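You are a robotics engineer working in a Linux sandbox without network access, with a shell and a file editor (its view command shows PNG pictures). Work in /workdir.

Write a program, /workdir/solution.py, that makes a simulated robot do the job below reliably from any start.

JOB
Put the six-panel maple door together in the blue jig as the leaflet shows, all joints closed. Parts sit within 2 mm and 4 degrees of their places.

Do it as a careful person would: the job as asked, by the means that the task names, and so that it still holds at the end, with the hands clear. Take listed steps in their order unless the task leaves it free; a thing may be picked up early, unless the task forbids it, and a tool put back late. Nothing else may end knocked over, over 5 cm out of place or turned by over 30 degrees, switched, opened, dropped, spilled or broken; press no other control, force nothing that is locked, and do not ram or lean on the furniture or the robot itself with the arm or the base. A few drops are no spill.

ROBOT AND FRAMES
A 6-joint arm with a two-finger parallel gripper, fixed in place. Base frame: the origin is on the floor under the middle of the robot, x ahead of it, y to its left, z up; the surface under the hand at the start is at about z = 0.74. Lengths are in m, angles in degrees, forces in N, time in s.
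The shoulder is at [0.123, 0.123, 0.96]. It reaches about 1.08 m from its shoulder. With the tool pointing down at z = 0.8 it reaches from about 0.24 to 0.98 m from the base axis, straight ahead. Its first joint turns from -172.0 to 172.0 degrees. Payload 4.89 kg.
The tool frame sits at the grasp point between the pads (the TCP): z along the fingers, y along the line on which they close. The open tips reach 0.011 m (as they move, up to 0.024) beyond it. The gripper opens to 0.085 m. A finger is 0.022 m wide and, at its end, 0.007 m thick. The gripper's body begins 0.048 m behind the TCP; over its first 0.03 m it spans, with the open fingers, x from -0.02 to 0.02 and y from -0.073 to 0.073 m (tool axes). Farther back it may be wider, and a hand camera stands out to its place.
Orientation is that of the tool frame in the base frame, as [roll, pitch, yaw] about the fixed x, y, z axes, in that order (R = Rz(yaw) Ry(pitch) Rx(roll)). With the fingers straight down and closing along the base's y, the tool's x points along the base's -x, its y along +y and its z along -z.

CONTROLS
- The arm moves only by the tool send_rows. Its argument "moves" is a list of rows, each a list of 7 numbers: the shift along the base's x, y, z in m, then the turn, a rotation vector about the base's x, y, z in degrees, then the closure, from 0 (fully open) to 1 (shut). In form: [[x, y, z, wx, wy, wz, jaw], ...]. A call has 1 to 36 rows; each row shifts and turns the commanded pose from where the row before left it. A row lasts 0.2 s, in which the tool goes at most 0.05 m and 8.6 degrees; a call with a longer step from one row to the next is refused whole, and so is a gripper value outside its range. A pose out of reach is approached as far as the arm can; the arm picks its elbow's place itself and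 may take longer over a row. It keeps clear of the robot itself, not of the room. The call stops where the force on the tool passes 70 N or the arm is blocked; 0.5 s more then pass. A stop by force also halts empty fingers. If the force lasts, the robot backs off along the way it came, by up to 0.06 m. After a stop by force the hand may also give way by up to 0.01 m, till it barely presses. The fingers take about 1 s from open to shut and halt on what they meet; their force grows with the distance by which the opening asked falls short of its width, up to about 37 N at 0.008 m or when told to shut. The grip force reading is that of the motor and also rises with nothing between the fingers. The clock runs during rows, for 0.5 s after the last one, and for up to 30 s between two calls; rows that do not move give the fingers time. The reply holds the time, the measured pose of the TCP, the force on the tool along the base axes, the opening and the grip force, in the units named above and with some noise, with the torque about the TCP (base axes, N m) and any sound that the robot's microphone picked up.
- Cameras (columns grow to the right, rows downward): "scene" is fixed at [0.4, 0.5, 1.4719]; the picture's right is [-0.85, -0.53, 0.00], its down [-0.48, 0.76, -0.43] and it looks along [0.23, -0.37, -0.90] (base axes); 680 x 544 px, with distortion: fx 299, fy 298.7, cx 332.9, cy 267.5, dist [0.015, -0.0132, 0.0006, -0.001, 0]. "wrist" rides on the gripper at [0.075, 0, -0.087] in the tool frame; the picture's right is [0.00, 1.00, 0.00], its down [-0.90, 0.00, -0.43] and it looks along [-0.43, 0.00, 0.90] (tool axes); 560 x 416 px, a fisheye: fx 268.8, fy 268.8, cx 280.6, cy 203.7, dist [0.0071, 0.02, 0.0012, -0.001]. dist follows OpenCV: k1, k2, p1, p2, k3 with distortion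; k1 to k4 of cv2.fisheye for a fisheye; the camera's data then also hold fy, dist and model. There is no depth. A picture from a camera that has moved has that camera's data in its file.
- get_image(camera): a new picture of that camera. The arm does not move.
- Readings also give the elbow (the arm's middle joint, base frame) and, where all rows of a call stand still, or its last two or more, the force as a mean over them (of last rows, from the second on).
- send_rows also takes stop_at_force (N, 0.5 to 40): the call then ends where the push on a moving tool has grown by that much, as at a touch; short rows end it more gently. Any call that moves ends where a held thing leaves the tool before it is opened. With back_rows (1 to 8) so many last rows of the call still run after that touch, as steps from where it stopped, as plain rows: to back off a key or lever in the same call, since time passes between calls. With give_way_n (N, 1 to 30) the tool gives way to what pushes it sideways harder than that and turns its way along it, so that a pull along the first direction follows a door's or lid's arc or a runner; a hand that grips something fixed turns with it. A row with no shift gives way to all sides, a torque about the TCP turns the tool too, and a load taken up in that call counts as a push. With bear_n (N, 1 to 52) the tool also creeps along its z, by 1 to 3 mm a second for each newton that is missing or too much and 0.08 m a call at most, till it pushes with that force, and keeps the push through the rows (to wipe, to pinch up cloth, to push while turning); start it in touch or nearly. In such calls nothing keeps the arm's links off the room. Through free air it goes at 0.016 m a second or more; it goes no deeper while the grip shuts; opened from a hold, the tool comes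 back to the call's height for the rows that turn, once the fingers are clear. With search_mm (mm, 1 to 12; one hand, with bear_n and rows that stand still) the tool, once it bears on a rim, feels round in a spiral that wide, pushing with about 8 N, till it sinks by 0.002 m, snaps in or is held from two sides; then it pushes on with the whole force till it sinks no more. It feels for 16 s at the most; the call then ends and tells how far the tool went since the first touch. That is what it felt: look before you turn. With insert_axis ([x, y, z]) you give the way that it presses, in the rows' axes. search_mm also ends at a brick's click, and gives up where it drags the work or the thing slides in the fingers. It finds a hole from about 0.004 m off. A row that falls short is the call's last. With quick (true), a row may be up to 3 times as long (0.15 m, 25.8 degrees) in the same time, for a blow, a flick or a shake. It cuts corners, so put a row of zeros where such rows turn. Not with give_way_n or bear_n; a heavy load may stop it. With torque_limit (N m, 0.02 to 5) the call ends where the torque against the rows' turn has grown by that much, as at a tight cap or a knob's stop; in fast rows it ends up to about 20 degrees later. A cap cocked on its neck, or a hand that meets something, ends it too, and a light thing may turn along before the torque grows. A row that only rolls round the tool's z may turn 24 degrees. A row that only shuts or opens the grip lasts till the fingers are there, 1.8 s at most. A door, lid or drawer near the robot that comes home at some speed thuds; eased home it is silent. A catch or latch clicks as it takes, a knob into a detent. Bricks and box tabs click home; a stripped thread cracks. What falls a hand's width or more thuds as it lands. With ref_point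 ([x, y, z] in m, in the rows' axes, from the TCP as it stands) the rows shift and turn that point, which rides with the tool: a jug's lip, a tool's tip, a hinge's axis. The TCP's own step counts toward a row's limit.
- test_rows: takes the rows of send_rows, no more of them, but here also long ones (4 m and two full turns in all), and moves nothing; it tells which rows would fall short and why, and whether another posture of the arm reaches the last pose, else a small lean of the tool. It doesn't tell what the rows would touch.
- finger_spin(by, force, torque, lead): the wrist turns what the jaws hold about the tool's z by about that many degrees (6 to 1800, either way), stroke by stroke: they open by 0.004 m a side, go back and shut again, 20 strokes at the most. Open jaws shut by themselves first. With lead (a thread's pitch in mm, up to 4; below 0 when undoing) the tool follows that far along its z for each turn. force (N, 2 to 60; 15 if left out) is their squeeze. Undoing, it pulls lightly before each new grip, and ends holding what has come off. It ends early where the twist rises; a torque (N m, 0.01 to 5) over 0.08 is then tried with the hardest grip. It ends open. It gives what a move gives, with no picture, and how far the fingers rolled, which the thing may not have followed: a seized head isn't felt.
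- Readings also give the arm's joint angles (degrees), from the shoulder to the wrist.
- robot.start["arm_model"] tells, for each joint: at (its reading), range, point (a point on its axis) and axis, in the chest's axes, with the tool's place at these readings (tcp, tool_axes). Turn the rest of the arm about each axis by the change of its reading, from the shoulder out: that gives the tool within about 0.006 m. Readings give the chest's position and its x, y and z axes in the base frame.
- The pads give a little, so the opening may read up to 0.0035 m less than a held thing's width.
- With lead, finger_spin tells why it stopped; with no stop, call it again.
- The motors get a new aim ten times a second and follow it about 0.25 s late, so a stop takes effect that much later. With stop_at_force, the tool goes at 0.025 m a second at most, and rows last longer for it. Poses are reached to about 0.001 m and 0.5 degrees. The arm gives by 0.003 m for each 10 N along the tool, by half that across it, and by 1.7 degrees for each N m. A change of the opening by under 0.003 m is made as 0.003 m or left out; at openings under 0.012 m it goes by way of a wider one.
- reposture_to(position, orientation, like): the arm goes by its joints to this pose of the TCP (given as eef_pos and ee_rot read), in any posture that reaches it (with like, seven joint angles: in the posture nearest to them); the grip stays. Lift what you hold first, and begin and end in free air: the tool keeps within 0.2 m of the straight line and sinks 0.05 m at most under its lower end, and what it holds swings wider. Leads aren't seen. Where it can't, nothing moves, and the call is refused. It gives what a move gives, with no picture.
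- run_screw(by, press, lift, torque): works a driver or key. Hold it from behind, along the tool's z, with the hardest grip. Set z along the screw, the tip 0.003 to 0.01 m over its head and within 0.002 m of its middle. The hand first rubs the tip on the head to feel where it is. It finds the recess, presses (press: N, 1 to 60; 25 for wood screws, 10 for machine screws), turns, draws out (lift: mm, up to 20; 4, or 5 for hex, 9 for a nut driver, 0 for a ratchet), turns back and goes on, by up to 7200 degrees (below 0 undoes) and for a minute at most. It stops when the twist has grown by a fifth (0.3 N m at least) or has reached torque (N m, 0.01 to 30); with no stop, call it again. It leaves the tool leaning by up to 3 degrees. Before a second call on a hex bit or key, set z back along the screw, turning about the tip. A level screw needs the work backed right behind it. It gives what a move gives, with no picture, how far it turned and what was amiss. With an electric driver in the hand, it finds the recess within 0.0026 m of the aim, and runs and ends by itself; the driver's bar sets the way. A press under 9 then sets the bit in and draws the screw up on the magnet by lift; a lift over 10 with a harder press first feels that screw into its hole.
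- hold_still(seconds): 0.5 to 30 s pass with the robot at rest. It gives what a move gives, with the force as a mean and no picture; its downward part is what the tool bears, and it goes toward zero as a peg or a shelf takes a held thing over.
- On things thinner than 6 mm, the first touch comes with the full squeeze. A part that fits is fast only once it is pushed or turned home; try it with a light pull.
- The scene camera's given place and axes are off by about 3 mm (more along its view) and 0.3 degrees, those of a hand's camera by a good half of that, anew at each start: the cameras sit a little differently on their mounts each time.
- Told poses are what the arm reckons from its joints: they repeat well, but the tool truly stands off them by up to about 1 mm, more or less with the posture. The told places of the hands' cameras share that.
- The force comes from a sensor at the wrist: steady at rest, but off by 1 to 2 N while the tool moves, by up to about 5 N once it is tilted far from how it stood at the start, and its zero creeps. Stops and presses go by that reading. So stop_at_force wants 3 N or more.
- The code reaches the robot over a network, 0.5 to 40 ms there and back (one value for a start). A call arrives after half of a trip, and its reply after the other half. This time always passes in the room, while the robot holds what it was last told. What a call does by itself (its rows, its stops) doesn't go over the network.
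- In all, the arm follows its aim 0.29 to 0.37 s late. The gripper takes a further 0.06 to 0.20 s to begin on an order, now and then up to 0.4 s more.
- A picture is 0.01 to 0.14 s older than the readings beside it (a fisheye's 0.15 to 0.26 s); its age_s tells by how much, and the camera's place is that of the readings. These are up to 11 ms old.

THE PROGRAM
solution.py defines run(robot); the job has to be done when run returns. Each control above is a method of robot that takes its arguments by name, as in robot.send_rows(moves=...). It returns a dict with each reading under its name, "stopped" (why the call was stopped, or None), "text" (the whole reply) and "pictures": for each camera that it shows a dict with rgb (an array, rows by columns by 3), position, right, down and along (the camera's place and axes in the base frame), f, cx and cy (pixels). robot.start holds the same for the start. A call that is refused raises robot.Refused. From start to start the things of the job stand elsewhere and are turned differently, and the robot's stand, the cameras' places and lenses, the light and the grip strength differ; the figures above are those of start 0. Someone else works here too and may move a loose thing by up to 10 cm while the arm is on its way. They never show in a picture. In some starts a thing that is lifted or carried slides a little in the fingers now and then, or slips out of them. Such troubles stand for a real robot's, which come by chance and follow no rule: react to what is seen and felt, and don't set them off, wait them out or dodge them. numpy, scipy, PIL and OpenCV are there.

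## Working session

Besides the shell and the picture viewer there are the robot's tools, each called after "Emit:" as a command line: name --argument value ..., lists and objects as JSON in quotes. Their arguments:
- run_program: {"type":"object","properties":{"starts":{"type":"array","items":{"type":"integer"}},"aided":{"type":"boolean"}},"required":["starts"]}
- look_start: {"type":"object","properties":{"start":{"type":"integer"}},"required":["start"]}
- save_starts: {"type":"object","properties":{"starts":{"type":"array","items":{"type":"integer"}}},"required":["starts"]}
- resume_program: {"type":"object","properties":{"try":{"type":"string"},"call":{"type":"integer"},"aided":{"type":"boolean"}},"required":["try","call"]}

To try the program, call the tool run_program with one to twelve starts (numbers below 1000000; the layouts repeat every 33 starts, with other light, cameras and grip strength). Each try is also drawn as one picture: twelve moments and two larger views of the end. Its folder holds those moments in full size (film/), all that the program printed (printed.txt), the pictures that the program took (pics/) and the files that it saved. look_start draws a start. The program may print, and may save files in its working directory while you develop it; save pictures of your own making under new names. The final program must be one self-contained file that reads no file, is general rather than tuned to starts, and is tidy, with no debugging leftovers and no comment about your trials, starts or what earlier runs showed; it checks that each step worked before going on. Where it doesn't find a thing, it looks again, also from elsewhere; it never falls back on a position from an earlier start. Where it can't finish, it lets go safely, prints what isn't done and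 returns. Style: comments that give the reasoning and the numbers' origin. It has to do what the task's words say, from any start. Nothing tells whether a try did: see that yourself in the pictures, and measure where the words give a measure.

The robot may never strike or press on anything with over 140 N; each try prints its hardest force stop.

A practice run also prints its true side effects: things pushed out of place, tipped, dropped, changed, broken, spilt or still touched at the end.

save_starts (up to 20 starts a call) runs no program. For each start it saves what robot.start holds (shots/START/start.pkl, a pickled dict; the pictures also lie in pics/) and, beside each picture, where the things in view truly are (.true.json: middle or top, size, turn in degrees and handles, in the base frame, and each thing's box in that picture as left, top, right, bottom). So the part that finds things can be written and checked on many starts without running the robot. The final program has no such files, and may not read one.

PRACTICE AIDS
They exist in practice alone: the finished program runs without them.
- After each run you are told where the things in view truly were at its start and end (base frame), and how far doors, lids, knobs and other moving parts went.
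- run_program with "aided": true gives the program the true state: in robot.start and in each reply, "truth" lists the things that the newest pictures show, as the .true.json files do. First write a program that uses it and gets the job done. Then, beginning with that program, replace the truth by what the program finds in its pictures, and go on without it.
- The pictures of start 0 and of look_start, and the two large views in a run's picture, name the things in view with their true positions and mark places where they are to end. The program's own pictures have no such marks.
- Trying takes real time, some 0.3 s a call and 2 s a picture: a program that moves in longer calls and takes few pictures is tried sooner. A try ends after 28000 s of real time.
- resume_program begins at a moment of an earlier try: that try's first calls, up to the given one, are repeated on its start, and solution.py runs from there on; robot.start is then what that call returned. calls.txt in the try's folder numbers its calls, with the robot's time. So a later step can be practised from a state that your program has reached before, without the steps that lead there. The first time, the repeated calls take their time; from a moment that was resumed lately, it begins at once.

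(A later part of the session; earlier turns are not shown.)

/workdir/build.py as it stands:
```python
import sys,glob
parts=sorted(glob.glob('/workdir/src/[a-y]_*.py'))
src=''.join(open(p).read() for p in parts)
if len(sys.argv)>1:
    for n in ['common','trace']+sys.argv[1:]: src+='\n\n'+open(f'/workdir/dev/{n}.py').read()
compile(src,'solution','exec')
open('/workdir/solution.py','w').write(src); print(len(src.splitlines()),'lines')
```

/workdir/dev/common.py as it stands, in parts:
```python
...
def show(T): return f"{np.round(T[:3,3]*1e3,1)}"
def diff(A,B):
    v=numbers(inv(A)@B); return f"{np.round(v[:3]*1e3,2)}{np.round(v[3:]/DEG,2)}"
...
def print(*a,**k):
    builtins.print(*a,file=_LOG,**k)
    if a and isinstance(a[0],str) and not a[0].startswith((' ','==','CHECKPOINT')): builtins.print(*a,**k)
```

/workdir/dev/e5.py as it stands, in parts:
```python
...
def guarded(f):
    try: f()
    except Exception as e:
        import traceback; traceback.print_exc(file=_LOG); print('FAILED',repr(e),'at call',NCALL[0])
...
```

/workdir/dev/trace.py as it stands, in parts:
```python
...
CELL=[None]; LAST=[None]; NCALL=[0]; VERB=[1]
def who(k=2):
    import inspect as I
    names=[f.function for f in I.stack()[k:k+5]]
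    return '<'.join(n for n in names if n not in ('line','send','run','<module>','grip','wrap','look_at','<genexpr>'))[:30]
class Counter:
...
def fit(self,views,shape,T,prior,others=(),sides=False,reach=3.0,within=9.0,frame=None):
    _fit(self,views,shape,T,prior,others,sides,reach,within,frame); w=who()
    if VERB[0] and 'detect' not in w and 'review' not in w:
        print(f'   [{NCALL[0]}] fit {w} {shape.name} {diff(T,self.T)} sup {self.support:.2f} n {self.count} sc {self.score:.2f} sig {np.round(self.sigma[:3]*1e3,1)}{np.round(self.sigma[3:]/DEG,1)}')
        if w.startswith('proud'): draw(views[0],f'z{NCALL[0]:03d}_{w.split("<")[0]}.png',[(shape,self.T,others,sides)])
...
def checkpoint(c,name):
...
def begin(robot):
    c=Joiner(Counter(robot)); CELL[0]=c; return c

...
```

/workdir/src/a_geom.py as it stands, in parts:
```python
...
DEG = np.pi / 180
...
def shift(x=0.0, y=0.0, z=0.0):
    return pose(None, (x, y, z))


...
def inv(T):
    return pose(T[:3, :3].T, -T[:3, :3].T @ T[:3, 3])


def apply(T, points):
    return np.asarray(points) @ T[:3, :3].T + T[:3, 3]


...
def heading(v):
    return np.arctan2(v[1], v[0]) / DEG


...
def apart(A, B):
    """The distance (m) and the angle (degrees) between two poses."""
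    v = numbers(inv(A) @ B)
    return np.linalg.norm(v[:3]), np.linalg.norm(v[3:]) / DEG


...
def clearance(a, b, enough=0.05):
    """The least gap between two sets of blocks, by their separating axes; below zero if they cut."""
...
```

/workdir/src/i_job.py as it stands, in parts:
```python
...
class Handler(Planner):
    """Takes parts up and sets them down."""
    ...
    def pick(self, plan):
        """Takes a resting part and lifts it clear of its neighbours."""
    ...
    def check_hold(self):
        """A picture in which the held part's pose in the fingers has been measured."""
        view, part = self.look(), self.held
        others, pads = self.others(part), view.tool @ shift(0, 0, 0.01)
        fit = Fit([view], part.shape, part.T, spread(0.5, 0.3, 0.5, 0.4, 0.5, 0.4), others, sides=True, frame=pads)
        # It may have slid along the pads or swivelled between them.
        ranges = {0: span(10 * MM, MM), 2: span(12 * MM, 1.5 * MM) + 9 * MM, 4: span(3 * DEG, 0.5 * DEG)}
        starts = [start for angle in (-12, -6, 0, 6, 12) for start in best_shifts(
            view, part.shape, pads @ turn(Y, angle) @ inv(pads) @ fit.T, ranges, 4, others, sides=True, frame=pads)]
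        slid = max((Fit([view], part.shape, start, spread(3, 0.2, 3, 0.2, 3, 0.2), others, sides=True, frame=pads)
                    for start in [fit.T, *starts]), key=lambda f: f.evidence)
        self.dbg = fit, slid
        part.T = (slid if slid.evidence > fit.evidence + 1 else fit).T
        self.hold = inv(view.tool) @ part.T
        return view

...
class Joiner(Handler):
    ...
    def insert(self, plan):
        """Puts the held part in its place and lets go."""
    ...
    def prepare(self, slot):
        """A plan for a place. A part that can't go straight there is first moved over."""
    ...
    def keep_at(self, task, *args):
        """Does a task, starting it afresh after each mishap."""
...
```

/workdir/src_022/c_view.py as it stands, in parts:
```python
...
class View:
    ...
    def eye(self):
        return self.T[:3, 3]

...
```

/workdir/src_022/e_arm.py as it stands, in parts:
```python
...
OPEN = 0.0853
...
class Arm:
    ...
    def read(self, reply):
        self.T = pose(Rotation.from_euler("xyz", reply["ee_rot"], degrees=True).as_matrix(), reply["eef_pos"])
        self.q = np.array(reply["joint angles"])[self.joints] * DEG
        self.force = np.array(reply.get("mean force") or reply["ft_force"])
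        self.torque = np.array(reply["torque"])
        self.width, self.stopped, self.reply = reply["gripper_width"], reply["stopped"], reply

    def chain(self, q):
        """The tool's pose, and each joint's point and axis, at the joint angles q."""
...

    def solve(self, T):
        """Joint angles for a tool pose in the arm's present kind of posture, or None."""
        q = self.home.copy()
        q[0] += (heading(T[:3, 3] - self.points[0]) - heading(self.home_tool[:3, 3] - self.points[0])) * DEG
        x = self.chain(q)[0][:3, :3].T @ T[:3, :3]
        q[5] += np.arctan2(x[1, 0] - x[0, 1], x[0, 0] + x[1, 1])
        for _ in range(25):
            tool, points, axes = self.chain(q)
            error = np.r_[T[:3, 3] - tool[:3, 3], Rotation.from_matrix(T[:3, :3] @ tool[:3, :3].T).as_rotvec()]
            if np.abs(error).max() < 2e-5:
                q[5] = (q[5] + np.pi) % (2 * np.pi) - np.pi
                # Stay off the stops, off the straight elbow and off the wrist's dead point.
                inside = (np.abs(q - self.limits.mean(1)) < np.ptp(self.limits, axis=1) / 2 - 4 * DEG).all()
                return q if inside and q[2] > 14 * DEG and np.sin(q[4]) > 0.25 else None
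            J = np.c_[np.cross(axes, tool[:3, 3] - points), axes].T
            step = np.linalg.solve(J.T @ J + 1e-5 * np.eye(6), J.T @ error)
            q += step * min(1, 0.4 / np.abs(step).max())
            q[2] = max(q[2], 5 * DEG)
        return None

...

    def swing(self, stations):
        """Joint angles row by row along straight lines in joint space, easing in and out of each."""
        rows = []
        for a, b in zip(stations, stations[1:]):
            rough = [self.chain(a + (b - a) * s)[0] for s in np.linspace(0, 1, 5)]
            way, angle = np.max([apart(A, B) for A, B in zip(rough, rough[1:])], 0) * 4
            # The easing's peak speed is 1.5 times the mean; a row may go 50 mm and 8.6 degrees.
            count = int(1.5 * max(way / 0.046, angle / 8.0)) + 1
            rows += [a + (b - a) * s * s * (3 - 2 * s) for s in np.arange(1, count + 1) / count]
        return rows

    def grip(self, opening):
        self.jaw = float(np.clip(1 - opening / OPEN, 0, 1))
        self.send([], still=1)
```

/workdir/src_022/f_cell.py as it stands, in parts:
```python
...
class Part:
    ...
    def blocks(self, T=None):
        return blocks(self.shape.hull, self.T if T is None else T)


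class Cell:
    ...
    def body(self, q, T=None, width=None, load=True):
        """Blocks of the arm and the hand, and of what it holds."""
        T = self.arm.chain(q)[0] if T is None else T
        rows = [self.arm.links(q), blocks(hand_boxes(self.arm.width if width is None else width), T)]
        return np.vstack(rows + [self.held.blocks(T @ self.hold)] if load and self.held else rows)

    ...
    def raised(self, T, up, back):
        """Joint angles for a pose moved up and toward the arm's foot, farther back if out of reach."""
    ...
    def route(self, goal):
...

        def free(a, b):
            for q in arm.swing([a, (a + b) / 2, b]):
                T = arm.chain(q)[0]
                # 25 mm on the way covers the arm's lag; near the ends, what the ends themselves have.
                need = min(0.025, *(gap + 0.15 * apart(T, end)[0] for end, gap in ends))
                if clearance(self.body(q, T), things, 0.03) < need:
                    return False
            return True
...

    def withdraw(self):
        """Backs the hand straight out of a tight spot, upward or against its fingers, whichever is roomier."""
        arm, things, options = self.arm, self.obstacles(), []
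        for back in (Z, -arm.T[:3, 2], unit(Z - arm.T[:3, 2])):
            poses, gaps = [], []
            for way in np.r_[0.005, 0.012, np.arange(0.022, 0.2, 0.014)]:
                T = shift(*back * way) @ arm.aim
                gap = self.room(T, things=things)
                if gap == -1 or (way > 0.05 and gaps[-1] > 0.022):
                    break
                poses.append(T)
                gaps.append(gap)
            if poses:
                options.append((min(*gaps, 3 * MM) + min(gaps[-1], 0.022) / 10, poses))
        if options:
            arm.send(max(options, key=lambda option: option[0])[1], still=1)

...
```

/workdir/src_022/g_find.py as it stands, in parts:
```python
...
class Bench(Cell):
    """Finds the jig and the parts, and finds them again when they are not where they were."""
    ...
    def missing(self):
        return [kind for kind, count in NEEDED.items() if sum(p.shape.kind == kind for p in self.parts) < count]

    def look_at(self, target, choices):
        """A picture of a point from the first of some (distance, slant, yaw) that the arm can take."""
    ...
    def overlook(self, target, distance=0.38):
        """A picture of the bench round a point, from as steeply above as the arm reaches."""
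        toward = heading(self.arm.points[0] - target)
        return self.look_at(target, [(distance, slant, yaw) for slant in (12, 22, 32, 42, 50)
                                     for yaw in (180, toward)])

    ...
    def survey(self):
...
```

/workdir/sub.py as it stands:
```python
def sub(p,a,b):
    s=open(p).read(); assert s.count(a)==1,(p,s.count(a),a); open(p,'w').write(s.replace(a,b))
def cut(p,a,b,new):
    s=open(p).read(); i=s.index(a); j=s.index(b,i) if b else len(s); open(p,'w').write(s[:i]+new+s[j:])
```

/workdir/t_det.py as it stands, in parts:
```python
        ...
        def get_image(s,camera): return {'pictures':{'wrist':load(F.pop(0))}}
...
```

```bash
cd /workdir; python3 - <<'EOF'
from sub import *
p='src/e_arm.py'
sub(p,'''    def solve(self, T):
        """Joint angles for a tool pose in the arm's present kind of posture, or None."""
        q = self.home.copy()
        q[0] += (heading(T[:3, 3] - self.points[0]) - heading(self.home_tool[:3, 3] - self.points[0])) * DEG
        x = self.chain(q)[0][:3, :3].T @ T[:3, :3]
        q[5] += np.arctan2(x[1, 0] - x[0, 1], x[0, 0] + x[1, 1])
''','''    def solve(self, T, q=None):
        """Joint angles for a tool pose in the arm's present kind of posture, or None. `q` is a first guess."""
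        if q is None:
            q = self.home.copy()
            q[0] += (heading(T[:3, 3] - self.points[0]) - heading(self.home_tool[:3, 3] - self.points[0])) * DEG
            x = self.chain(q)[0][:3, :3].T @ T[:3, :3]
            q[5] += np.arctan2(x[1, 0] - x[0, 1], x[0, 0] + x[1, 1])
''')
sub(p,"            q += step * min(1, 0.4 / np.abs(step).max())","            q = q + step * min(1, 0.4 / np.abs(step).max())")
cut(p,"    def swing(self, stations):","    def grip(self",'''    def swing(self, a, b, point=None):
        """Joint angles row by row from one posture to another, easing in and out.

        With a `point` in the tool frame, that point goes straight; rows that the arm can't take are None.
        """
        rough = [self.chain(a + (b - a) * s)[0] for s in np.linspace(0, 1, 5)]
        way, angle = np.max([apart(A, B) for A, B in zip(rough, rough[1:])], 0) * 4
        # The easing's peak speed is 1.5 times the mean; a row may go 50 mm and 8.6 degrees.
        count = int(1.5 * max(way / 0.044, angle / 8.0)) + 1
        for s in np.arange(1, count + 1) / count:
            s = s * s * (3 - 2 * s)
            q = a + (b - a) * s
            if point is not None:
                T = self.chain(q)[0]
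                q = self.solve(shift(*apply((1 - s) * rough[0] + s * rough[-1] - T, point)) @ T, q)
            yield q

''')
p='src/f_cell.py'
cut(p,"        def free(a, b):","    def withdraw",'''        # A load goes the straight way; an even turn of the joints would swing it out over the door.
        point = self.hold[:3, 3] if self.held else None

        def free(a, b):
            for q in arm.swing(a, b, point):
                if q is None:
                    return False
                T = arm.chain(q)[0]
                # 25 mm on the way covers the arm's lag; near the ends, what the ends themselves have.
                need = min(0.025, *(gap + 0.15 * apart(T, end)[0] for end, gap in ends))
                if clearance(self.body(q, T), things, 0.03) < need:
                    return False
            return True
        if free(first, last):
            return list(arm.swing(first, last, point))
        detours = [(0, 0), (0.05, 0), (0.1, 0), (0.05, 0.1), (0.17, 0), (0.12, 0.12), (0, 0.1), (0.25, 0.05), (0.2, 0.22)]
        vias = [[q for q in (self.raised(T, *d) for d in detours) if q is not None and free(end, q)]
                for T, end in ((arm.T, first), (goal, last))]
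        for i, j in sorted(itertools.product(*(range(len(v)) for v in vias)), key=sum):
            if free(vias[0][i], vias[1][j]):
                stations = first, vias[0][i], vias[1][j], last
                return [q for a, b in zip(stations, stations[1:]) for q in arm.swing(a, b, point)]
        return None

''')
# hold check back to a moderate form for this data run
p='src/i_job.py'
sub(p,"        part.T = (slid if slid.evidence > fit.evidence + 1 else fit).T","        part.T = (slid if slid.evidence > fit.evidence + 2 else fit).T")
EOF
cat > dev/drop.py <<'EOF'
class Dropped(Exception): pass
FUSE=[None]; RNG=[None]; RAISE=[False]
_cget=Counter.__getattr__
def cget(s,k):
    g=_cget(s,k)
    if k!='send_rows': return g
    def h(moves,**o):
        if FUSE[0] is None or moves[0][6]<1:
            return g(moves=moves,**o)
        n=int(FUSE[0]/0.2)
        if n>=len(moves):
            FUSE[0]=max(0,FUSE[0]-0.2*len(moves)-0.6); return g(moves=moves,**o)
        FUSE[0]=None; jaw=max(0,1-(CELL[0].arm.width+0.006)/OPEN)
        rows=[list(m) for m in moves[:n+2]]
        for m in rows[n:]: m[6]=jaw
        g(moves=rows)
        r=dict(g(moves=[[0,0,0,0,0,0,1]])); r['stopped']='the held thing left the tool'
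        print(f'   [{NCALL[0]}] DROP',CELL[0].held.shape.name,'at',r['eef_pos'])
        if RAISE[0]: CELL[0].arm.read(r); CELL[0].arm.aim=CELL[0].arm.T; raise Dropped()
        return r
    return h
Counter.__getattr__=cget
_carry=Handler.carry; ARM=[None]
def carry(self,poses,**o):
    if ARM[0] is not None and who(2).startswith('pick'): FUSE[0],ARM[0]=ARM[0],None
    _carry(self,poses,**o)
Handler.carry=carry
EOF
cat > dev/e7.py <<'EOF'
_ch2=Handler.check_hold
def ch2(self):
    v=_ch2(self); self.arm.robot.get_image(camera='scene'); return v
Handler.check_hold=ch2
def drop_one(c,slot,k):
    r=c.arm.robot; before=r.get_image(camera='scene')['truth']
    plan=c.prepare(slot); ARM[0]=RNG[0].uniform(1.4,8.5); t=ARM[0]
    try:
        c.pick(plan); c.insert(plan); FUSE[0]=None; return
    except Dropped: pass
    except Trouble as e:
        FUSE[0]=None; print('real trouble',e)
        if c.arm.width>0.003: raise
    part=c.held; c.held=None; c.parts.remove(part); part.T=c.arm.T@c.hold
    r.hold_still(seconds=1); c.withdraw()
    views=[]; n0=NCALL[0]
    v=c.overlook(np.r_[part.T[:2,3],c.bench],0.34); views.append(NCALL[0])
    now=LAST[0]['truth']+r.get_image(camera='scene')['truth']
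    new=[x for x in now if x['name'].split()[-1]==part.shape.kind and min(np.linalg.norm(np.subtract(x['centre'],y['centre'])) for y in before)>0.003]
    print('LANDED',part.shape.name,f't {t:.1f} from',np.round(apply(inv(c.jig.T),part.T[:3,3])*1e3),[(np.round(apply(inv(c.jig.T),x['centre'])*1e3).tolist(),x['yaw'],x['tilt'],x['foot_top_z']) for x in new[:1]])
    if new:
        x=new[0]; at=np.array(x['centre']); toward=heading(c.arm.points[0]-at)
        for yaw in (toward+50,toward-50):
            if c.look_at(at,[(0.26,s,yaw+d) for d in (0,20,-20) for s in (35,45,25)]): views.append(NCALL[0])
    checkpoint(c,f'd{k}'); pickle.dump(dict(views=views,shape=part.shape.name,T=part.T,new=new),open(f'e{k}.pkl','wb'))
    if new:
        h=part.shape.half.max()
        c.keep_off.append(blocks([(-0.02,0.02),(-0.02,0.02),(x['foot_top_z'][0],x['foot_top_z'][1])],shift(at[0],at[1],0)))
def run(robot):
    def f():
        seed=int(abs(sum(robot.start['eef_pos']))*1e4); RNG[0]=np.random.default_rng(seed); RAISE[0]=True
        c=begin(robot); c.survey(); print('   missing',c.missing(),'mount',diff(np.eye(4),c.mount),show(c.jig.T))
        c.arm.robot.get_image(camera='scene'); checkpoint(c,'c0')
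        slots=sum(c.steps,[]); group=seed%3
        c.keep_at(c.put_in,slots[0]); c.keep_at(c.fetch_muntins)
        if group:
            for s in slots[1:5]: c.keep_at(c.put_in,s)
        c.missing=lambda:[]
        del c.missing
        Bench.missing=lambda self:[]
        for k,s in enumerate(slots[5:] if group else slots[1:5]+slots[5:8]):
            try: drop_one(c,s,k)
            except Trouble as e:
                print('skip',e)
                if c.held: return
                c.withdraw()
    guarded(f)
EOF
python3 build.py e5 drop e7
```

```text
1735 lines
```

Emit:
run_program --starts '[0,2,3,5,6,7,10,11,12,14,15,16]' --aided true

```text
start 0: the program ran to its end; ended at 382 s after 216 calls; force stops 0; side effects: none; picture: runs/023_start0/film.png
truly, at the start (base frame, m): maple stile middle [0.65, 0.19, 0.762], turned -87.0 degrees; maple stile middle [0.52, 0.194, 0.762], turned -92.0 degrees; end rail middle [0.508, 0.56, 0.749], turned 3.0 degrees; middle rail middle [0.626, 0.596, 0.749], turned 2.0 degrees; middle rail middle [0.702, 0.578, 0.749], turned 0.0 degrees; end rail middle [0.774, 0.563, 0.749], turned -2.0 degrees; door panel middle [0.533, -0.215, 0.79], turned -90.0 degrees; door panel middle [0.573, -0.215, 0.79], turned -90.0 degrees; door panel middle [0.613, -0.215, 0.79], turned -90.0 degrees; door panel middle [0.653, -0.216, 0.79], turned -90.0 degrees; door panel middle [0.693, -0.216, 0.79], turned -90.0 degrees; door panel middle [0.733, -0.216, 0.79], turned -90.0 degrees; maple muntin middle [0.937, -0.146, 0.755], turned -32.0 degrees; maple muntin middle [0.589, -0.344, 0.755], turned 2.0 degrees; maple muntin middle [0.761, -0.356, 0.755], turned 37.0 degrees; panel holder middle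 [0.633, -0.216, 0.752], turned -90.0 degrees
truly, at the end (base frame, m): maple stile middle [0.74, 0.15, 0.774], turned -90.0 degrees; maple stile middle [0.52, 0.194, 0.762], turned -92.0 degrees; end rail middle [0.74, 0.368, 0.877], turned -90.0 degrees; middle rail middle [0.739, 0.222, 0.877], turned 90.0 degrees; middle rail middle [0.739, 0.077, 0.877], turned 90.0 degrees; end rail middle [0.74, -0.068, 0.877], turned 90.0 degrees; door panel middle [0.533, -0.215, 0.79], turned -90.0 degrees; door panel middle [0.573, -0.215, 0.79], turned -90.0 degrees; door panel middle [0.613, -0.215, 0.79], turned -90.0 degrees; door panel middle [0.653, -0.216, 0.79], turned -90.0 degrees; door panel middle [0.693, -0.225, 0.79], turned -90.0 degrees; door panel middle [0.642, 0.036, 0.749], turned -178.0 degrees; maple muntin middle [0.937, -0.146, 0.755], turned -32.0 degrees; maple muntin middle [0.589, -0.344, 0.755], turned 2.0 degrees; maple muntin middle [0.761, -0.356, 0.755], turned 37.0 degrees; panel holder middle [0.633, -0.216, 0.752], turned -90.0 degrees
a rail is not where it was; trying again
LANDED panel t 4.8 from [-211.   35.  324.] [([-365.0, 207.0, 49.0], -90.0, 0, [0.748, 0.831])]
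FAILED PicklingError("Can't pickle <class '<run_path>.Fit'>: import of module '<run_path>' failed") at call 216

start 2: the program ran to its end; ended at 215 s after 118 calls; force stops 0; side effects: none; picture: runs/023_start2/film.png
truly, at the start (base frame, m): maple stile middle [0.653, 0.191, 0.762], turned -91.0 degrees; maple stile middle [0.559, 0.229, 0.762], turned -86.0 degrees; end rail middle [0.556, 0.701, 0.749], turned 4.0 degrees; middle rail middle [0.646, 0.65, 0.749], turned 10.0 degrees; middle rail middle [0.75, 0.648, 0.749], turned 5.0 degrees; end rail middle [0.847, 0.685, 0.749], turned -9.0 degrees; door panel middle [0.565, -0.12, 0.79], turned -98.0 degrees; door panel middle [0.605, -0.125, 0.79], turned -98.0 degrees; door panel middle [0.645, -0.13, 0.79], turned -98.0 degrees; door panel middle [0.684, -0.135, 0.79], turned -98.0 degrees; door panel middle [0.724, -0.14, 0.79], turned -98.0 degrees; door panel middle [0.764, -0.146, 0.79], turned -98.0 degrees; maple muntin middle [0.625, -0.294, 0.755], turned 59.0 degrees; maple muntin middle [0.846, -0.251, 0.755], turned 171.0 degrees; maple muntin middle [1.074, 0.141, 0.755], turned 150.0 degrees; panel holder middle [0.664, -0.133, 0.752], turned -98.0 degrees
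truly, at the end (base frame, m): maple stile middle [0.79, 0.25, 0.774], turned -90.0 degrees; maple stile middle [0.559, 0.229, 0.762], turned -86.0 degrees; end rail middle [0.556, 0.701, 0.749], turned 4.0 degrees; middle rail middle [0.646, 0.65, 0.749], turned 10.0 degrees; middle rail middle [0.75, 0.648, 0.749], turned 5.0 degrees; end rail middle [0.852, 0.686, 0.749], turned 0.0 degrees; door panel middle [0.565, -0.12, 0.79], turned -98.0 degrees; door panel middle [0.605, -0.125, 0.79], turned -98.0 degrees; door panel middle [0.645, -0.13, 0.79], turned -98.0 degrees; door panel middle [0.684, -0.135, 0.79], turned -98.0 degrees; door panel middle [0.724, -0.14, 0.79], turned -98.0 degrees; door panel middle [0.764, -0.146, 0.79], turned -98.0 degrees; maple muntin middle [0.625, -0.294, 0.755], turned 59.0 degrees; maple muntin middle [0.846, -0.251, 0.755], turned 171.0 degrees; maple muntin middle [0.639, 0.153, 0.755], turned 98.0 degrees; frame leaflet middle [1.039, 0.618, 0.873], turned -98.0 degrees
a muntin is not where it was; trying again
LANDED end rail t 2.5 from [424. -56.  73.] [([398.0, 39.0, 9.0], 5.0, 90, [0.74, 0.759])]
FAILED PicklingError("Can't pickle <class '<run_path>.Fit'>: import of module '<run_path>' failed") at call 118

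start 3: the program ran to its end; ended at 462 s after 253 calls; force stops 0; side effects: none; picture: runs/023_start3/film.png
truly, at the start (base frame, m): maple stile middle [0.671, 0.239, 0.762], turned -90.0 degrees; maple stile middle [0.605, 0.302, 0.762], turned -83.0 degrees; end rail middle [0.585, 0.704, 0.749], turned -11.0 degrees; middle rail middle [0.672, 0.665, 0.749], turned 2.0 degrees; middle rail middle [0.742, 0.687, 0.749], turned -4.0 degrees; end rail middle [0.838, 0.656, 0.749], turned 14.0 degrees; door panel middle [0.607, -0.078, 0.79], turned -103.0 degrees; door panel middle [0.646, -0.087, 0.79], turned -103.0 degrees; door panel middle [0.685, -0.096, 0.79], turned -103.0 degrees; door panel middle [0.724, -0.105, 0.79], turned -103.0 degrees; door panel middle [0.763, -0.114, 0.79], turned -103.0 degrees; door panel middle [0.802, -0.123, 0.79], turned -103.0 degrees; maple muntin middle [0.997, 0.129, 0.755], turned -14.0 degrees; maple muntin middle [0.583, -0.286, 0.755], turned 136.0 degrees; maple muntin middle [0.819, -0.298, 0.755], turned 49.0 degrees
truly, at the end (base frame, m): maple stile middle [0.79, 0.25, 0.774], turned -90.0 degrees; maple stile middle [0.605, 0.302, 0.762], turned -83.0 degrees; end rail middle [0.79, 0.467, 0.877], turned -90.0 degrees; middle rail middle [0.79, 0.322, 0.877], turned 90.0 degrees; middle rail middle [0.79, 0.177, 0.877], turned 90.0 degrees; end rail middle [0.79, 0.032, 0.877], turned 90.0 degrees; door panel middle [0.607, -0.078, 0.79], turned -103.0 degrees; door panel middle [0.646, -0.087, 0.79], turned -103.0 degrees; door panel middle [0.685, -0.096, 0.79], turned -103.0 degrees; door panel middle [0.724, -0.105, 0.79], turned -103.0 degrees; door panel middle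 [0.763, -0.114, 0.79], turned -103.0 degrees; door panel middle [0.763, 0.732, 0.782], turned 94.0 degrees; maple muntin middle [0.616, -0.225, 0.755], turned -43.0 degrees; maple muntin middle [0.583, -0.286, 0.755], turned 136.0 degrees; maple muntin middle [0.819, -0.298, 0.755], turned 49.0 degrees; frame leaflet middle [1.006, 0.631, 0.873], turned -91.0 degrees
LANDED panel t 5.5 from [-145.   25.  308.] [([483.0, 27.0, 42.0], 94.0, 180, [0.74, 0.823])]
FAILED PicklingError("Can't pickle <class '<run_path>.Fit'>: import of module '<run_path>' failed") at call 253

start 5: the program ran to its end; ended at 151 s after 80 calls; force stops 0; side effects: none; picture: runs/023_start5/film.png
truly, at the start (base frame, m): maple stile middle [0.655, 0.277, 0.762], turned 90.0 degrees; maple stile middle [0.587, 0.24, 0.762], turned -82.0 degrees; end rail middle [0.584, 0.685, 0.749], turned 5.0 degrees; middle rail middle [0.672, 0.647, 0.749], turned -7.0 degrees; middle rail middle [0.762, 0.669, 0.749], turned -5.0 degrees; end rail middle [0.85, 0.69, 0.749], turned -5.0 degrees; door panel middle [0.565, -0.113, 0.79], turned -87.0 degrees; door panel middle [0.605, -0.11, 0.79], turned -87.0 degrees; door panel middle [0.645, -0.108, 0.79], turned -87.0 degrees; door panel middle [0.685, -0.106, 0.79], turned -87.0 degrees; door panel middle [0.725, -0.103, 0.79], turned -87.0 degrees; door panel middle [0.765, -0.101, 0.79], turned -87.0 degrees; maple muntin middle [0.94, 0.063, 0.755], turned 155.0 degrees; maple muntin middle [0.615, -0.245, 0.755], turned -103.0 degrees; maple muntin middle [0.829, -0.29, 0.755], turned 134.0 degrees; panel holder middle [0.665, -0.107, 0.752], turned -87.0 degrees
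truly, at the end (base frame, m): maple stile middle [0.79, 0.25, 0.774], turned 90.0 degrees; maple stile middle [0.587, 0.24, 0.762], turned -82.0 degrees; end rail middle [0.584, 0.685, 0.749], turned 5.0 degrees; middle rail middle [0.672, 0.647, 0.749], turned -7.0 degrees; middle rail middle [0.762, 0.669, 0.749], turned -5.0 degrees; end rail middle [0.85, 0.508, 0.757], turned 7.0 degrees; door panel middle [0.565, -0.113, 0.79], turned -87.0 degrees; door panel middle [0.605, -0.11, 0.79], turned -87.0 degrees; door panel middle [0.645, -0.108, 0.79], turned -87.0 degrees; door panel middle [0.685, -0.106, 0.79], turned -87.0 degrees; door panel middle [0.725, -0.103, 0.79], turned -87.0 degrees; door panel middle [0.765, -0.101, 0.79], turned -87.0 degrees; maple muntin middle [0.94, 0.063, 0.755], turned 155.0 degrees; maple muntin middle [0.615, -0.245, 0.755], turned -103.0 degrees; maple muntin middle [0.829, -0.29, 0.755], turned 134.0 degrees; frame leaflet middle [1.003, 0.497, 0.873], turned -91.0 degrees
LANDED end rail t 4.2 from [208. -39. 127.] [([257.0, -60.0, 17.0], 7.0, 90, [0.74, 0.774])]
FAILED PicklingError("Can't pickle <class '<run_path>.Fit'>: import of module '<run_path>' failed") at call 80

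start 6: the program ran to its end; ended at 361 s after 206 calls; force stops 0; side effects: none; picture: runs/023_start6/film.png
truly, at the start (base frame, m): maple stile middle [0.576, 0.148, 0.762], turned 79.0 degrees; maple stile middle [0.445, 0.119, 0.762], turned -88.0 degrees; end rail middle [0.474, 0.512, 0.749], turned 2.0 degrees; middle rail middle [0.568, 0.53, 0.749], turned 2.0 degrees; middle rail middle [0.641, 0.507, 0.749], turned 2.0 degrees; end rail middle [0.723, 0.546, 0.749], turned -10.0 degrees; door panel middle [0.516, -0.21, 0.79], turned -118.0 degrees; door panel middle [0.551, -0.229, 0.79], turned -118.0 degrees; door panel middle [0.586, -0.248, 0.79], turned -118.0 degrees; door panel middle [0.622, -0.267, 0.79], turned -118.0 degrees; door panel middle [0.657, -0.286, 0.79], turned -118.0 degrees; door panel middle [0.692, -0.304, 0.79], turned -118.0 degrees; maple muntin middle [0.889, -0.095, 0.755], turned 75.0 degrees; maple muntin middle [0.923, -0.228, 0.755], turned -179.0 degrees; maple muntin middle [0.794, -0.432, 0.755], turned 164.0 degrees
truly, at the end (base frame, m): maple stile middle [0.69, 0.1, 0.774], turned 90.0 degrees; maple stile middle [0.445, 0.119, 0.762], turned -88.0 degrees; end rail middle [0.689, 0.318, 0.877], turned -90.0 degrees; middle rail middle [0.69, 0.172, 0.877], turned -90.0 degrees; middle rail middle [0.69, 0.028, 0.877], turned 90.0 degrees; end rail middle [0.69, -0.117, 0.877], turned 90.0 degrees; door panel middle [0.516, -0.21, 0.79], turned -118.0 degrees; door panel middle [0.551, -0.229, 0.79], turned -118.0 degrees; door panel middle [0.586, -0.248, 0.79], turned -118.0 degrees; door panel middle [0.622, -0.267, 0.79], turned -118.0 degrees; door panel middle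 [0.657, -0.286, 0.79], turned -118.0 degrees; door panel middle [0.667, -0.002, 0.807], turned -94.0 degrees; maple muntin middle [0.889, -0.095, 0.755], turned 75.0 degrees; maple muntin middle [0.923, -0.228, 0.755], turned -179.0 degrees; maple muntin middle [0.794, -0.432, 0.755], turned 164.0 degrees; panel holder middle [0.604, -0.257, 0.752], turned -118.0 degrees
LANDED panel t 5.1 from [-145.   25.  358.] [([-102.0, 23.0, 67.0], -94.0, 15, [0.752, 0.863])]
FAILED PicklingError("Can't pickle <class '<run_path>.Fit'>: import of module '<run_path>' failed") at call 206

start 7: the program ran to its end; ended at 378 s after 211 calls; force stops 0; side effects: none; picture: runs/023_start7/film.png
truly, at the start (base frame, m): maple stile middle [0.598, 0.185, 0.762], turned -86.0 degrees; maple stile middle [0.523, 0.199, 0.762], turned -96.0 degrees; end rail middle [0.517, 0.641, 0.749], turned -6.0 degrees; middle rail middle [0.616, 0.603, 0.749], turned -10.0 degrees; middle rail middle [0.709, 0.602, 0.749], turned -4.0 degrees; end rail middle [0.79, 0.654, 0.749], turned 3.0 degrees; door panel middle [0.589, -0.217, 0.79], turned -89.0 degrees; door panel middle [0.629, -0.216, 0.79], turned -89.0 degrees; door panel middle [0.669, -0.215, 0.79], turned -89.0 degrees; door panel middle [0.709, -0.214, 0.79], turned -89.0 degrees; door panel middle [0.749, -0.213, 0.79], turned -89.0 degrees; door panel middle [0.789, -0.212, 0.79], turned -89.0 degrees; maple muntin middle [0.959, 0.058, 0.755], turned -23.0 degrees; maple muntin middle [0.836, -0.364, 0.755], turned -47.0 degrees; maple muntin middle [0.938, -0.099, 0.755], turned -151.0 degrees
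truly, at the end (base frame, m): maple stile middle [0.74, 0.2, 0.774], turned -90.0 degrees; maple stile middle [0.523, 0.199, 0.762], turned -96.0 degrees; end rail middle [0.74, 0.418, 0.877], turned -90.0 degrees; middle rail middle [0.74, 0.273, 0.877], turned 90.0 degrees; middle rail middle [0.74, 0.128, 0.877], turned 90.0 degrees; end rail middle [0.74, -0.017, 0.877], turned 90.0 degrees; door panel middle [0.589, -0.217, 0.79], turned -89.0 degrees; door panel middle [0.629, -0.216, 0.79], turned -89.0 degrees; door panel middle [0.669, -0.215, 0.79], turned -89.0 degrees; door panel middle [0.709, -0.214, 0.79], turned -89.0 degrees; door panel middle [0.749, -0.213, 0.79], turned -89.0 degrees; door panel middle [0.663, 0.248, 0.75], turned 85.0 degrees; maple muntin middle [0.959, 0.058, 0.755], turned -23.0 degrees; maple muntin middle [0.836, -0.364, 0.755], turned -47.0 degrees; maple muntin middle [0.938, -0.099, 0.755], turned -151.0 degrees
LANDED panel t 6.5 from [-143.   25.  301.] [([48.0, 77.0, 10.0], 85.0, 81, [0.74, 0.76])]
FAILED PicklingError("Can't pickle <class '<run_path>.Fit'>: import of module '<run_path>' failed") at call 211

start 10: the program ran to its end; ended at 156 s after 86 calls; force stops 0; side effects: none; picture: runs/023_start10/film.png
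truly, at the start (base frame, m): maple stile middle [0.646, 0.227, 0.762], turned 84.0 degrees; maple stile middle [0.553, 0.213, 0.762], turned -96.0 degrees; end rail middle [0.525, 0.628, 0.749], turned -7.0 degrees; middle rail middle [0.61, 0.679, 0.749], turned -6.0 degrees; middle rail middle [0.685, 0.692, 0.749], turned -3.0 degrees; end rail middle [0.765, 0.708, 0.749], turned 1.0 degrees; door panel middle [0.544, -0.15, 0.79], turned -93.0 degrees; door panel middle [0.584, -0.151, 0.79], turned -93.0 degrees; door panel middle [0.624, -0.153, 0.79], turned -93.0 degrees; door panel middle [0.664, -0.155, 0.79], turned -93.0 degrees; door panel middle [0.704, -0.157, 0.79], turned -93.0 degrees; door panel middle [0.744, -0.159, 0.79], turned -93.0 degrees; maple muntin middle [0.968, -0.037, 0.755], turned -168.0 degrees; maple muntin middle [0.581, -0.311, 0.755], turned 136.0 degrees; maple muntin middle [0.811, -0.286, 0.755], turned 31.0 degrees
truly, at the end (base frame, m): maple stile middle [0.74, 0.251, 0.774], turned 90.0 degrees; maple stile middle [0.553, 0.213, 0.762], turned -96.0 degrees; end rail middle [0.525, 0.628, 0.749], turned -7.0 degrees; middle rail middle [0.61, 0.679, 0.749], turned -6.0 degrees; middle rail middle [0.685, 0.692, 0.749], turned -3.0 degrees; end rail middle [0.732, 0.059, 0.891], turned 90.0 degrees; door panel middle [0.544, -0.15, 0.79], turned -93.0 degrees; door panel middle [0.584, -0.151, 0.79], turned -93.0 degrees; door panel middle [0.624, -0.153, 0.79], turned -93.0 degrees; door panel middle [0.664, -0.155, 0.79], turned -93.0 degrees; door panel middle [0.704, -0.157, 0.79], turned -93.0 degrees; door panel middle [0.744, -0.159, 0.79], turned -93.0 degrees; maple muntin middle [0.968, -0.037,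 0.755], turned -168.0 degrees; maple muntin middle [0.581, -0.311, 0.755], turned 136.0 degrees; maple muntin middle [0.811, -0.286, 0.755], turned 31.0 degrees; panel holder middle [0.644, -0.154, 0.752], turned -93.0 degrees
LANDED end rail t 7.6 from [-214.   -0.  235.] [([-191.0, 9.0, 150.0], 90.0, 5, [0.786, 0.995])]
FAILED PicklingError("Can't pickle <class '<run_path>.Fit'>: import of module '<run_path>' failed") at call 86

start 11: the program ran to its end; ended at 172 s after 92 calls; force stops 0; side effects: none; picture: runs/023_start11/film.png
truly, at the start (base frame, m): maple stile middle [0.682, 0.187, 0.762], turned -85.0 degrees; maple stile middle [0.584, 0.184, 0.762], turned -97.0 degrees; end rail middle [0.565, 0.62, 0.749], turned 2.0 degrees; middle rail middle [0.675, 0.612, 0.749], turned -3.0 degrees; middle rail middle [0.745, 0.6, 0.749], turned 1.0 degrees; end rail middle [0.823, 0.601, 0.749], turned -2.0 degrees; door panel middle [0.572, -0.224, 0.79], turned -79.0 degrees; door panel middle [0.611, -0.217, 0.79], turned -79.0 degrees; door panel middle [0.65, -0.209, 0.79], turned -79.0 degrees; door panel middle [0.69, -0.201, 0.79], turned -79.0 degrees; door panel middle [0.729, -0.193, 0.79], turned -79.0 degrees; door panel middle [0.768, -0.186, 0.79], turned -79.0 degrees; maple muntin middle [0.937, -0.152, 0.755], turned 87.0 degrees; maple muntin middle [0.71, -0.405, 0.755], turned 171.0 degrees; maple muntin middle [0.958, 0.122, 0.755], turned -83.0 degrees
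truly, at the end (base frame, m): maple stile middle [0.79, 0.199, 0.774], turned -90.0 degrees; maple stile middle [0.584, 0.184, 0.762], turned -97.0 degrees; end rail middle [0.565, 0.62, 0.749], turned 2.0 degrees; middle rail middle [0.665, 0.706, 0.749], turned -3.0 degrees; middle rail middle [0.742, 0.239, 0.789], turned -87.0 degrees; end rail middle [0.823, 0.601, 0.749], turned -2.0 degrees; door panel middle [0.572, -0.224, 0.79], turned -79.0 degrees; door panel middle [0.611, -0.217, 0.79], turned -79.0 degrees; door panel middle [0.65, -0.209, 0.79], turned -79.0 degrees; door panel middle [0.69, -0.201, 0.79], turned -79.0 degrees; door panel middle [0.729, -0.193, 0.79], turned -79.0 degrees; door panel middle [0.768, -0.186, 0.79], turned -79.0 degrees; maple muntin middle [0.937, -0.152, 0.755], turned 87.0 degrees; maple muntin middle [0.71, -0.405, 0.755], turned 171.0 degrees; maple muntin middle [0.958, 0.122, 0.755], turned -83.0 degrees; frame leaflet middle [0.987, 0.465, 0.873], turned -86.0 degrees
skip a rail is not where it was
LANDED middle rail t 5.8 from [ 18.   8. 204.] [([39.0, 48.0, 49.0], -87.0, 64, [0.733, 0.844])]
FAILED PicklingError("Can't pickle <class '<run_path>.Fit'>: import of module '<run_path>' failed") at call 92

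start 12: the program ran to its end; ended at 406 s after 220 calls; force stops 0; side effects: none; picture: runs/023_start12/film.png
truly, at the start (base frame, m): maple stile middle [0.62, 0.199, 0.762], turned -86.0 degrees; maple stile middle [0.536, 0.197, 0.762], turned -86.0 degrees; end rail middle [0.536, 0.601, 0.749], turned 3.0 degrees; middle rail middle [0.614, 0.614, 0.749], turned -6.0 degrees; middle rail middle [0.709, 0.601, 0.749], turned -12.0 degrees; end rail middle [0.815, 0.638, 0.749], turned -12.0 degrees; door panel middle [0.511, -0.123, 0.79], turned -105.0 degrees; door panel middle [0.549, -0.133, 0.79], turned -105.0 degrees; door panel middle [0.588, -0.143, 0.79], turned -105.0 degrees; door panel middle [0.627, -0.153, 0.79], turned -105.0 degrees; door panel middle [0.665, -0.163, 0.79], turned -105.0 degrees; door panel middle [0.704, -0.174, 0.79], turned -105.0 degrees; maple muntin middle [0.917, -0.01, 0.755], turned 164.0 degrees; maple muntin middle [0.789, -0.304, 0.755], turned 55.0 degrees; maple muntin middle [0.656, -0.267, 0.755], turned 4.0 degrees
truly, at the end (base frame, m): maple stile middle [0.74, 0.2, 0.774], turned -90.0 degrees; maple stile middle [0.536, 0.197, 0.762], turned -86.0 degrees; end rail middle [0.74, 0.418, 0.877], turned -90.0 degrees; middle rail middle [0.74, 0.273, 0.877], turned 90.0 degrees; middle rail middle [0.74, 0.128, 0.877], turned 90.0 degrees; end rail middle [0.74, -0.017, 0.877], turned 90.0 degrees; door panel middle [0.511, -0.123, 0.79], turned -105.0 degrees; door panel middle [0.549, -0.133, 0.79], turned -105.0 degrees; door panel middle [0.588, -0.143, 0.79], turned -105.0 degrees; door panel middle [0.627, -0.153, 0.79], turned -105.0 degrees; door panel middle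 [0.665, -0.163, 0.79], turned -105.0 degrees; door panel middle [0.629, 0.568, 0.743], turned -178.0 degrees; maple muntin middle [0.917, -0.01, 0.755], turned 164.0 degrees; maple muntin middle [0.789, -0.304, 0.755], turned 55.0 degrees; maple muntin middle [0.641, 0.022, 0.755], turned -86.0 degrees
the arm was stopped: stopped in row 29: the held thing left the tool; the commanded pose is now the measured one; trying again
a rail is not where it was; trying again
LANDED panel t 7.9 from [-145.   25.  301.] [([367.0, 110.0, 3.0], -178.0, 90, [0.74, 0.746])]
FAILED PicklingError("Can't pickle <class '<run_path>.Fit'>: import of module '<run_path>' failed") at call 220

start 14: the program ran to its end; ended at 346 s after 175 calls; force stops 0; side effects: none; picture: runs/023_start14/film.png
truly, at the start (base frame, m): maple stile middle [0.68, 0.139, 0.762], turned 90.0 degrees; maple stile middle [0.585, 0.173, 0.762], turned -99.0 degrees; end rail middle [0.592, 0.58, 0.749], turned -3.0 degrees; middle rail middle [0.672, 0.501, 0.749], turned 1.0 degrees; middle rail middle [0.76, 0.582, 0.749], turned -1.0 degrees; end rail middle [0.858, 0.609, 0.749], turned -19.0 degrees; door panel middle [0.581, -0.222, 0.79], turned -107.0 degrees; door panel middle [0.619, -0.233, 0.79], turned -107.0 degrees; door panel middle [0.657, -0.245, 0.79], turned -107.0 degrees; door panel middle [0.696, -0.257, 0.79], turned -107.0 degrees; door panel middle [0.734, -0.269, 0.79], turned -107.0 degrees; door panel middle [0.772, -0.28, 0.79], turned -107.0 degrees; maple muntin middle [0.901, 0.102, 0.755], turned 30.0 degrees; maple muntin middle [0.726, -0.437, 0.755], turned -42.0 degrees; maple muntin middle [0.969, -0.197, 0.755], turned -104.0 degrees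; panel holder middle [0.677, -0.251, 0.752], turned -107.0 degrees
truly, at the end (base frame, m): maple stile middle [0.748, 0.146, 0.774], turned 90.0 degrees; maple stile middle [0.585, 0.173, 0.762], turned -99.0 degrees; end rail middle [0.592, 0.58, 0.749], turned -3.0 degrees; middle rail middle [0.672, 0.501, 0.749], turned 1.0 degrees; middle rail middle [0.76, 0.582, 0.749], turned -1.0 degrees; end rail middle [0.858, 0.609, 0.749], turned -19.0 degrees; door panel middle [0.581, -0.222, 0.79], turned -107.0 degrees; door panel middle [0.619, -0.233, 0.79], turned -107.0 degrees; door panel middle [0.657, -0.245, 0.79], turned -107.0 degrees; door panel middle [0.696, -0.257, 0.79], turned -107.0 degrees; door panel middle [0.734, -0.269, 0.79], turned -107.0 degrees; door panel middle [0.772, -0.28, 0.79], turned -107.0 degrees; maple muntin middle [0.901, 0.102, 0.755], turned 30.0 degrees; maple muntin middle [0.726, -0.437, 0.755], turned -42.0 degrees; maple muntin middle [0.969, -0.197, 0.755], turned -104.0 degrees; frame leaflet middle [1.072, 0.475, 0.873], turned -82.0 degrees
the arm was stopped: stopped in row 7: the held thing left the tool; the commanded pose is now the measured one; trying again
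no stile can be taken; trying again
no stile can be taken; trying again
no stile can be taken; trying again
no stile can be taken; trying again
no stile can be taken; trying again
no stile can be taken; trying again
no stile can be taken; trying again
FAILED Trouble('too many mishaps') at call 175

start 15: the program ran to its end; ended at 386 s after 216 calls; force stops 0; side effects: none; picture: runs/023_start15/film.png
truly, at the start (base frame, m): maple stile middle [0.621, 0.202, 0.762], turned -95.0 degrees; maple stile middle [0.547, 0.183, 0.762], turned -89.0 degrees; end rail middle [0.534, 0.607, 0.749], turned 4.0 degrees; middle rail middle [0.62, 0.606, 0.749], turned -8.0 degrees; middle rail middle [0.697, 0.623, 0.749], turned 0.0 degrees; end rail middle [0.775, 0.627, 0.749], turned -8.0 degrees; door panel middle [0.494, -0.17, 0.79], turned -89.0 degrees; door panel middle [0.534, -0.17, 0.79], turned -89.0 degrees; door panel middle [0.574, -0.169, 0.79], turned -89.0 degrees; door panel middle [0.614, -0.169, 0.79], turned -89.0 degrees; door panel middle [0.654, -0.169, 0.79], turned -89.0 degrees; door panel middle [0.694, -0.168, 0.79], turned -89.0 degrees; maple muntin middle [0.704, -0.328, 0.755], turned -128.0 degrees; maple muntin middle [0.542, -0.352, 0.755], turned 129.0 degrees; maple muntin middle [0.864, -0.011, 0.755], turned 135.0 degrees
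truly, at the end (base frame, m): maple stile middle [0.74, 0.2, 0.774], turned -90.0 degrees; maple stile middle [0.547, 0.183, 0.762], turned -89.0 degrees; end rail middle [0.74, 0.418, 0.877], turned -90.0 degrees; middle rail middle [0.74, 0.273, 0.877], turned 90.0 degrees; middle rail middle [0.74, 0.128, 0.877], turned 90.0 degrees; end rail middle [0.74, -0.017, 0.877], turned 90.0 degrees; door panel middle [0.494, -0.17, 0.79], turned -89.0 degrees; door panel middle [0.534, -0.17, 0.79], turned -89.0 degrees; door panel middle [0.574, -0.169, 0.79], turned -89.0 degrees; door panel middle [0.614, -0.169, 0.79], turned -89.0 degrees; door panel middle [0.654, -0.169, 0.79], turned -89.0 degrees; door panel middle [0.626, 0.378, 0.743], turned 65.0 degrees; maple muntin middle [0.704, -0.328, 0.755], turned -128.0 degrees; maple muntin middle [0.542, -0.352, 0.755], turned 129.0 degrees; maple muntin middle [0.864, -0.011, 0.755], turned 135.0 degrees; frame leaflet middle [0.997, 0.53, 0.873], turned -108.0 degrees
LANDED panel t 6.4 from [-144.   26.  301.] [([178.0, 113.0, 3.0], 65.0, 90, [0.74, 0.746])]
FAILED PicklingError("Can't pickle <class '<run_path>.Fit'>: import of module '<run_path>' failed") at call 216

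start 16: the program ran to its end; ended at 387 s after 220 calls; force stops 0; side effects: none; picture: runs/023_start16/film.png
truly, at the start (base frame, m): maple stile middle [0.669, 0.154, 0.762], turned -101.0 degrees; maple stile middle [0.568, 0.177, 0.762], turned -88.0 degrees; end rail middle [0.559, 0.597, 0.749], turned 4.0 degrees; middle rail middle [0.665, 0.58, 0.749], turned 1.0 degrees; middle rail middle [0.738, 0.569, 0.749], turned -2.0 degrees; end rail middle [0.842, 0.575, 0.749], turned 9.0 degrees; door panel middle [0.555, -0.216, 0.79], turned -88.0 degrees; door panel middle [0.595, -0.215, 0.79], turned -88.0 degrees; door panel middle [0.635, -0.213, 0.79], turned -88.0 degrees; door panel middle [0.675, -0.212, 0.79], turned -88.0 degrees; door panel middle [0.714, -0.211, 0.79], turned -88.0 degrees; door panel middle [0.754, -0.209, 0.79], turned -88.0 degrees; maple muntin middle [0.982, -0.183, 0.755], turned 86.0 degrees; maple muntin middle [0.684, -0.422, 0.755], turned 76.0 degrees; maple muntin middle [0.907, -0.375, 0.755], turned -1.0 degrees
truly, at the end (base frame, m): maple stile middle [0.79, 0.15, 0.774], turned -90.0 degrees; maple stile middle [0.568, 0.177, 0.762], turned -88.0 degrees; end rail middle [0.789, 0.368, 0.877], turned -90.0 degrees; middle rail middle [0.79, 0.223, 0.877], turned 89.0 degrees; middle rail middle [0.79, 0.078, 0.877], turned 90.0 degrees; end rail middle [0.79, -0.067, 0.877], turned 90.0 degrees; door panel middle [0.555, -0.216, 0.79], turned -88.0 degrees; door panel middle [0.595, -0.215, 0.79], turned -88.0 degrees; door panel middle [0.635, -0.213, 0.79], turned -88.0 degrees; door panel middle [0.675, -0.212, 0.79], turned -88.0 degrees; door panel middle [0.714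, -0.211, 0.79], turned -88.0 degrees; door panel middle [0.684, 0.324, 0.743], turned 103.0 degrees; maple muntin middle [0.665, -0.05, 0.755], turned 86.0 degrees; maple muntin middle [0.684, -0.422, 0.755], turned 76.0 degrees; maple muntin middle [0.907, -0.375, 0.755], turned -1.0 degrees; frame leaflet middle [1.033, 0.478, 0.873], turned -95.0 degrees
LANDED panel t 6.8 from [-146.   24.  309.] [([173.0, 106.0, 4.0], 103.0, 90, [0.74, 0.746])]
FAILED PicklingError("Can't pickle <class '<run_path>.Fit'>: import of module '<run_path>' failed") at call 220
```

```bash
cd /workdir; sed -i '/self.dbg = fit, slid/d' src/i_job.py; python3 - <<'EOF'
from sub import *
p='dev/e7.py'
sub(p,"""        c.missing=lambda:[]
        del c.missing
        Bench.missing=lambda self:[]
        for k,s in enumerate(slots[5:] if group else slots[1:5]+slots[5:8]):""","""        if group==2:
            for s in slots[5:8]: c.keep_at(c.put_in,s)
        Bench.missing=lambda self:[]
        for k,s in enumerate([slots[1:5]+slots[8:11],slots[5:11],slots[8:]][group]):""")
sub(p,"print('LANDED',part","print('  LANDED',part")
EOF
python3 build.py e5 drop e7; grep TRUTH runs/022_start16/trace.txt | tail -3 | cut -c1-1500 | tr ']' '\n' | grep -i panel | sort | uniq | head
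```

```text
1734 lines
, ["door panel", [0.719, 0.297, 0.751
, ["door panel", [0.79, 0.005, 0.829
, ["door panel", [0.79, 0.006, 0.924
, ["door panel", [0.79, 0.151, 0.829
, ["door panel", [0.79, 0.152, 0.924
, ["door panel", [0.79, 0.296, 0.829
```

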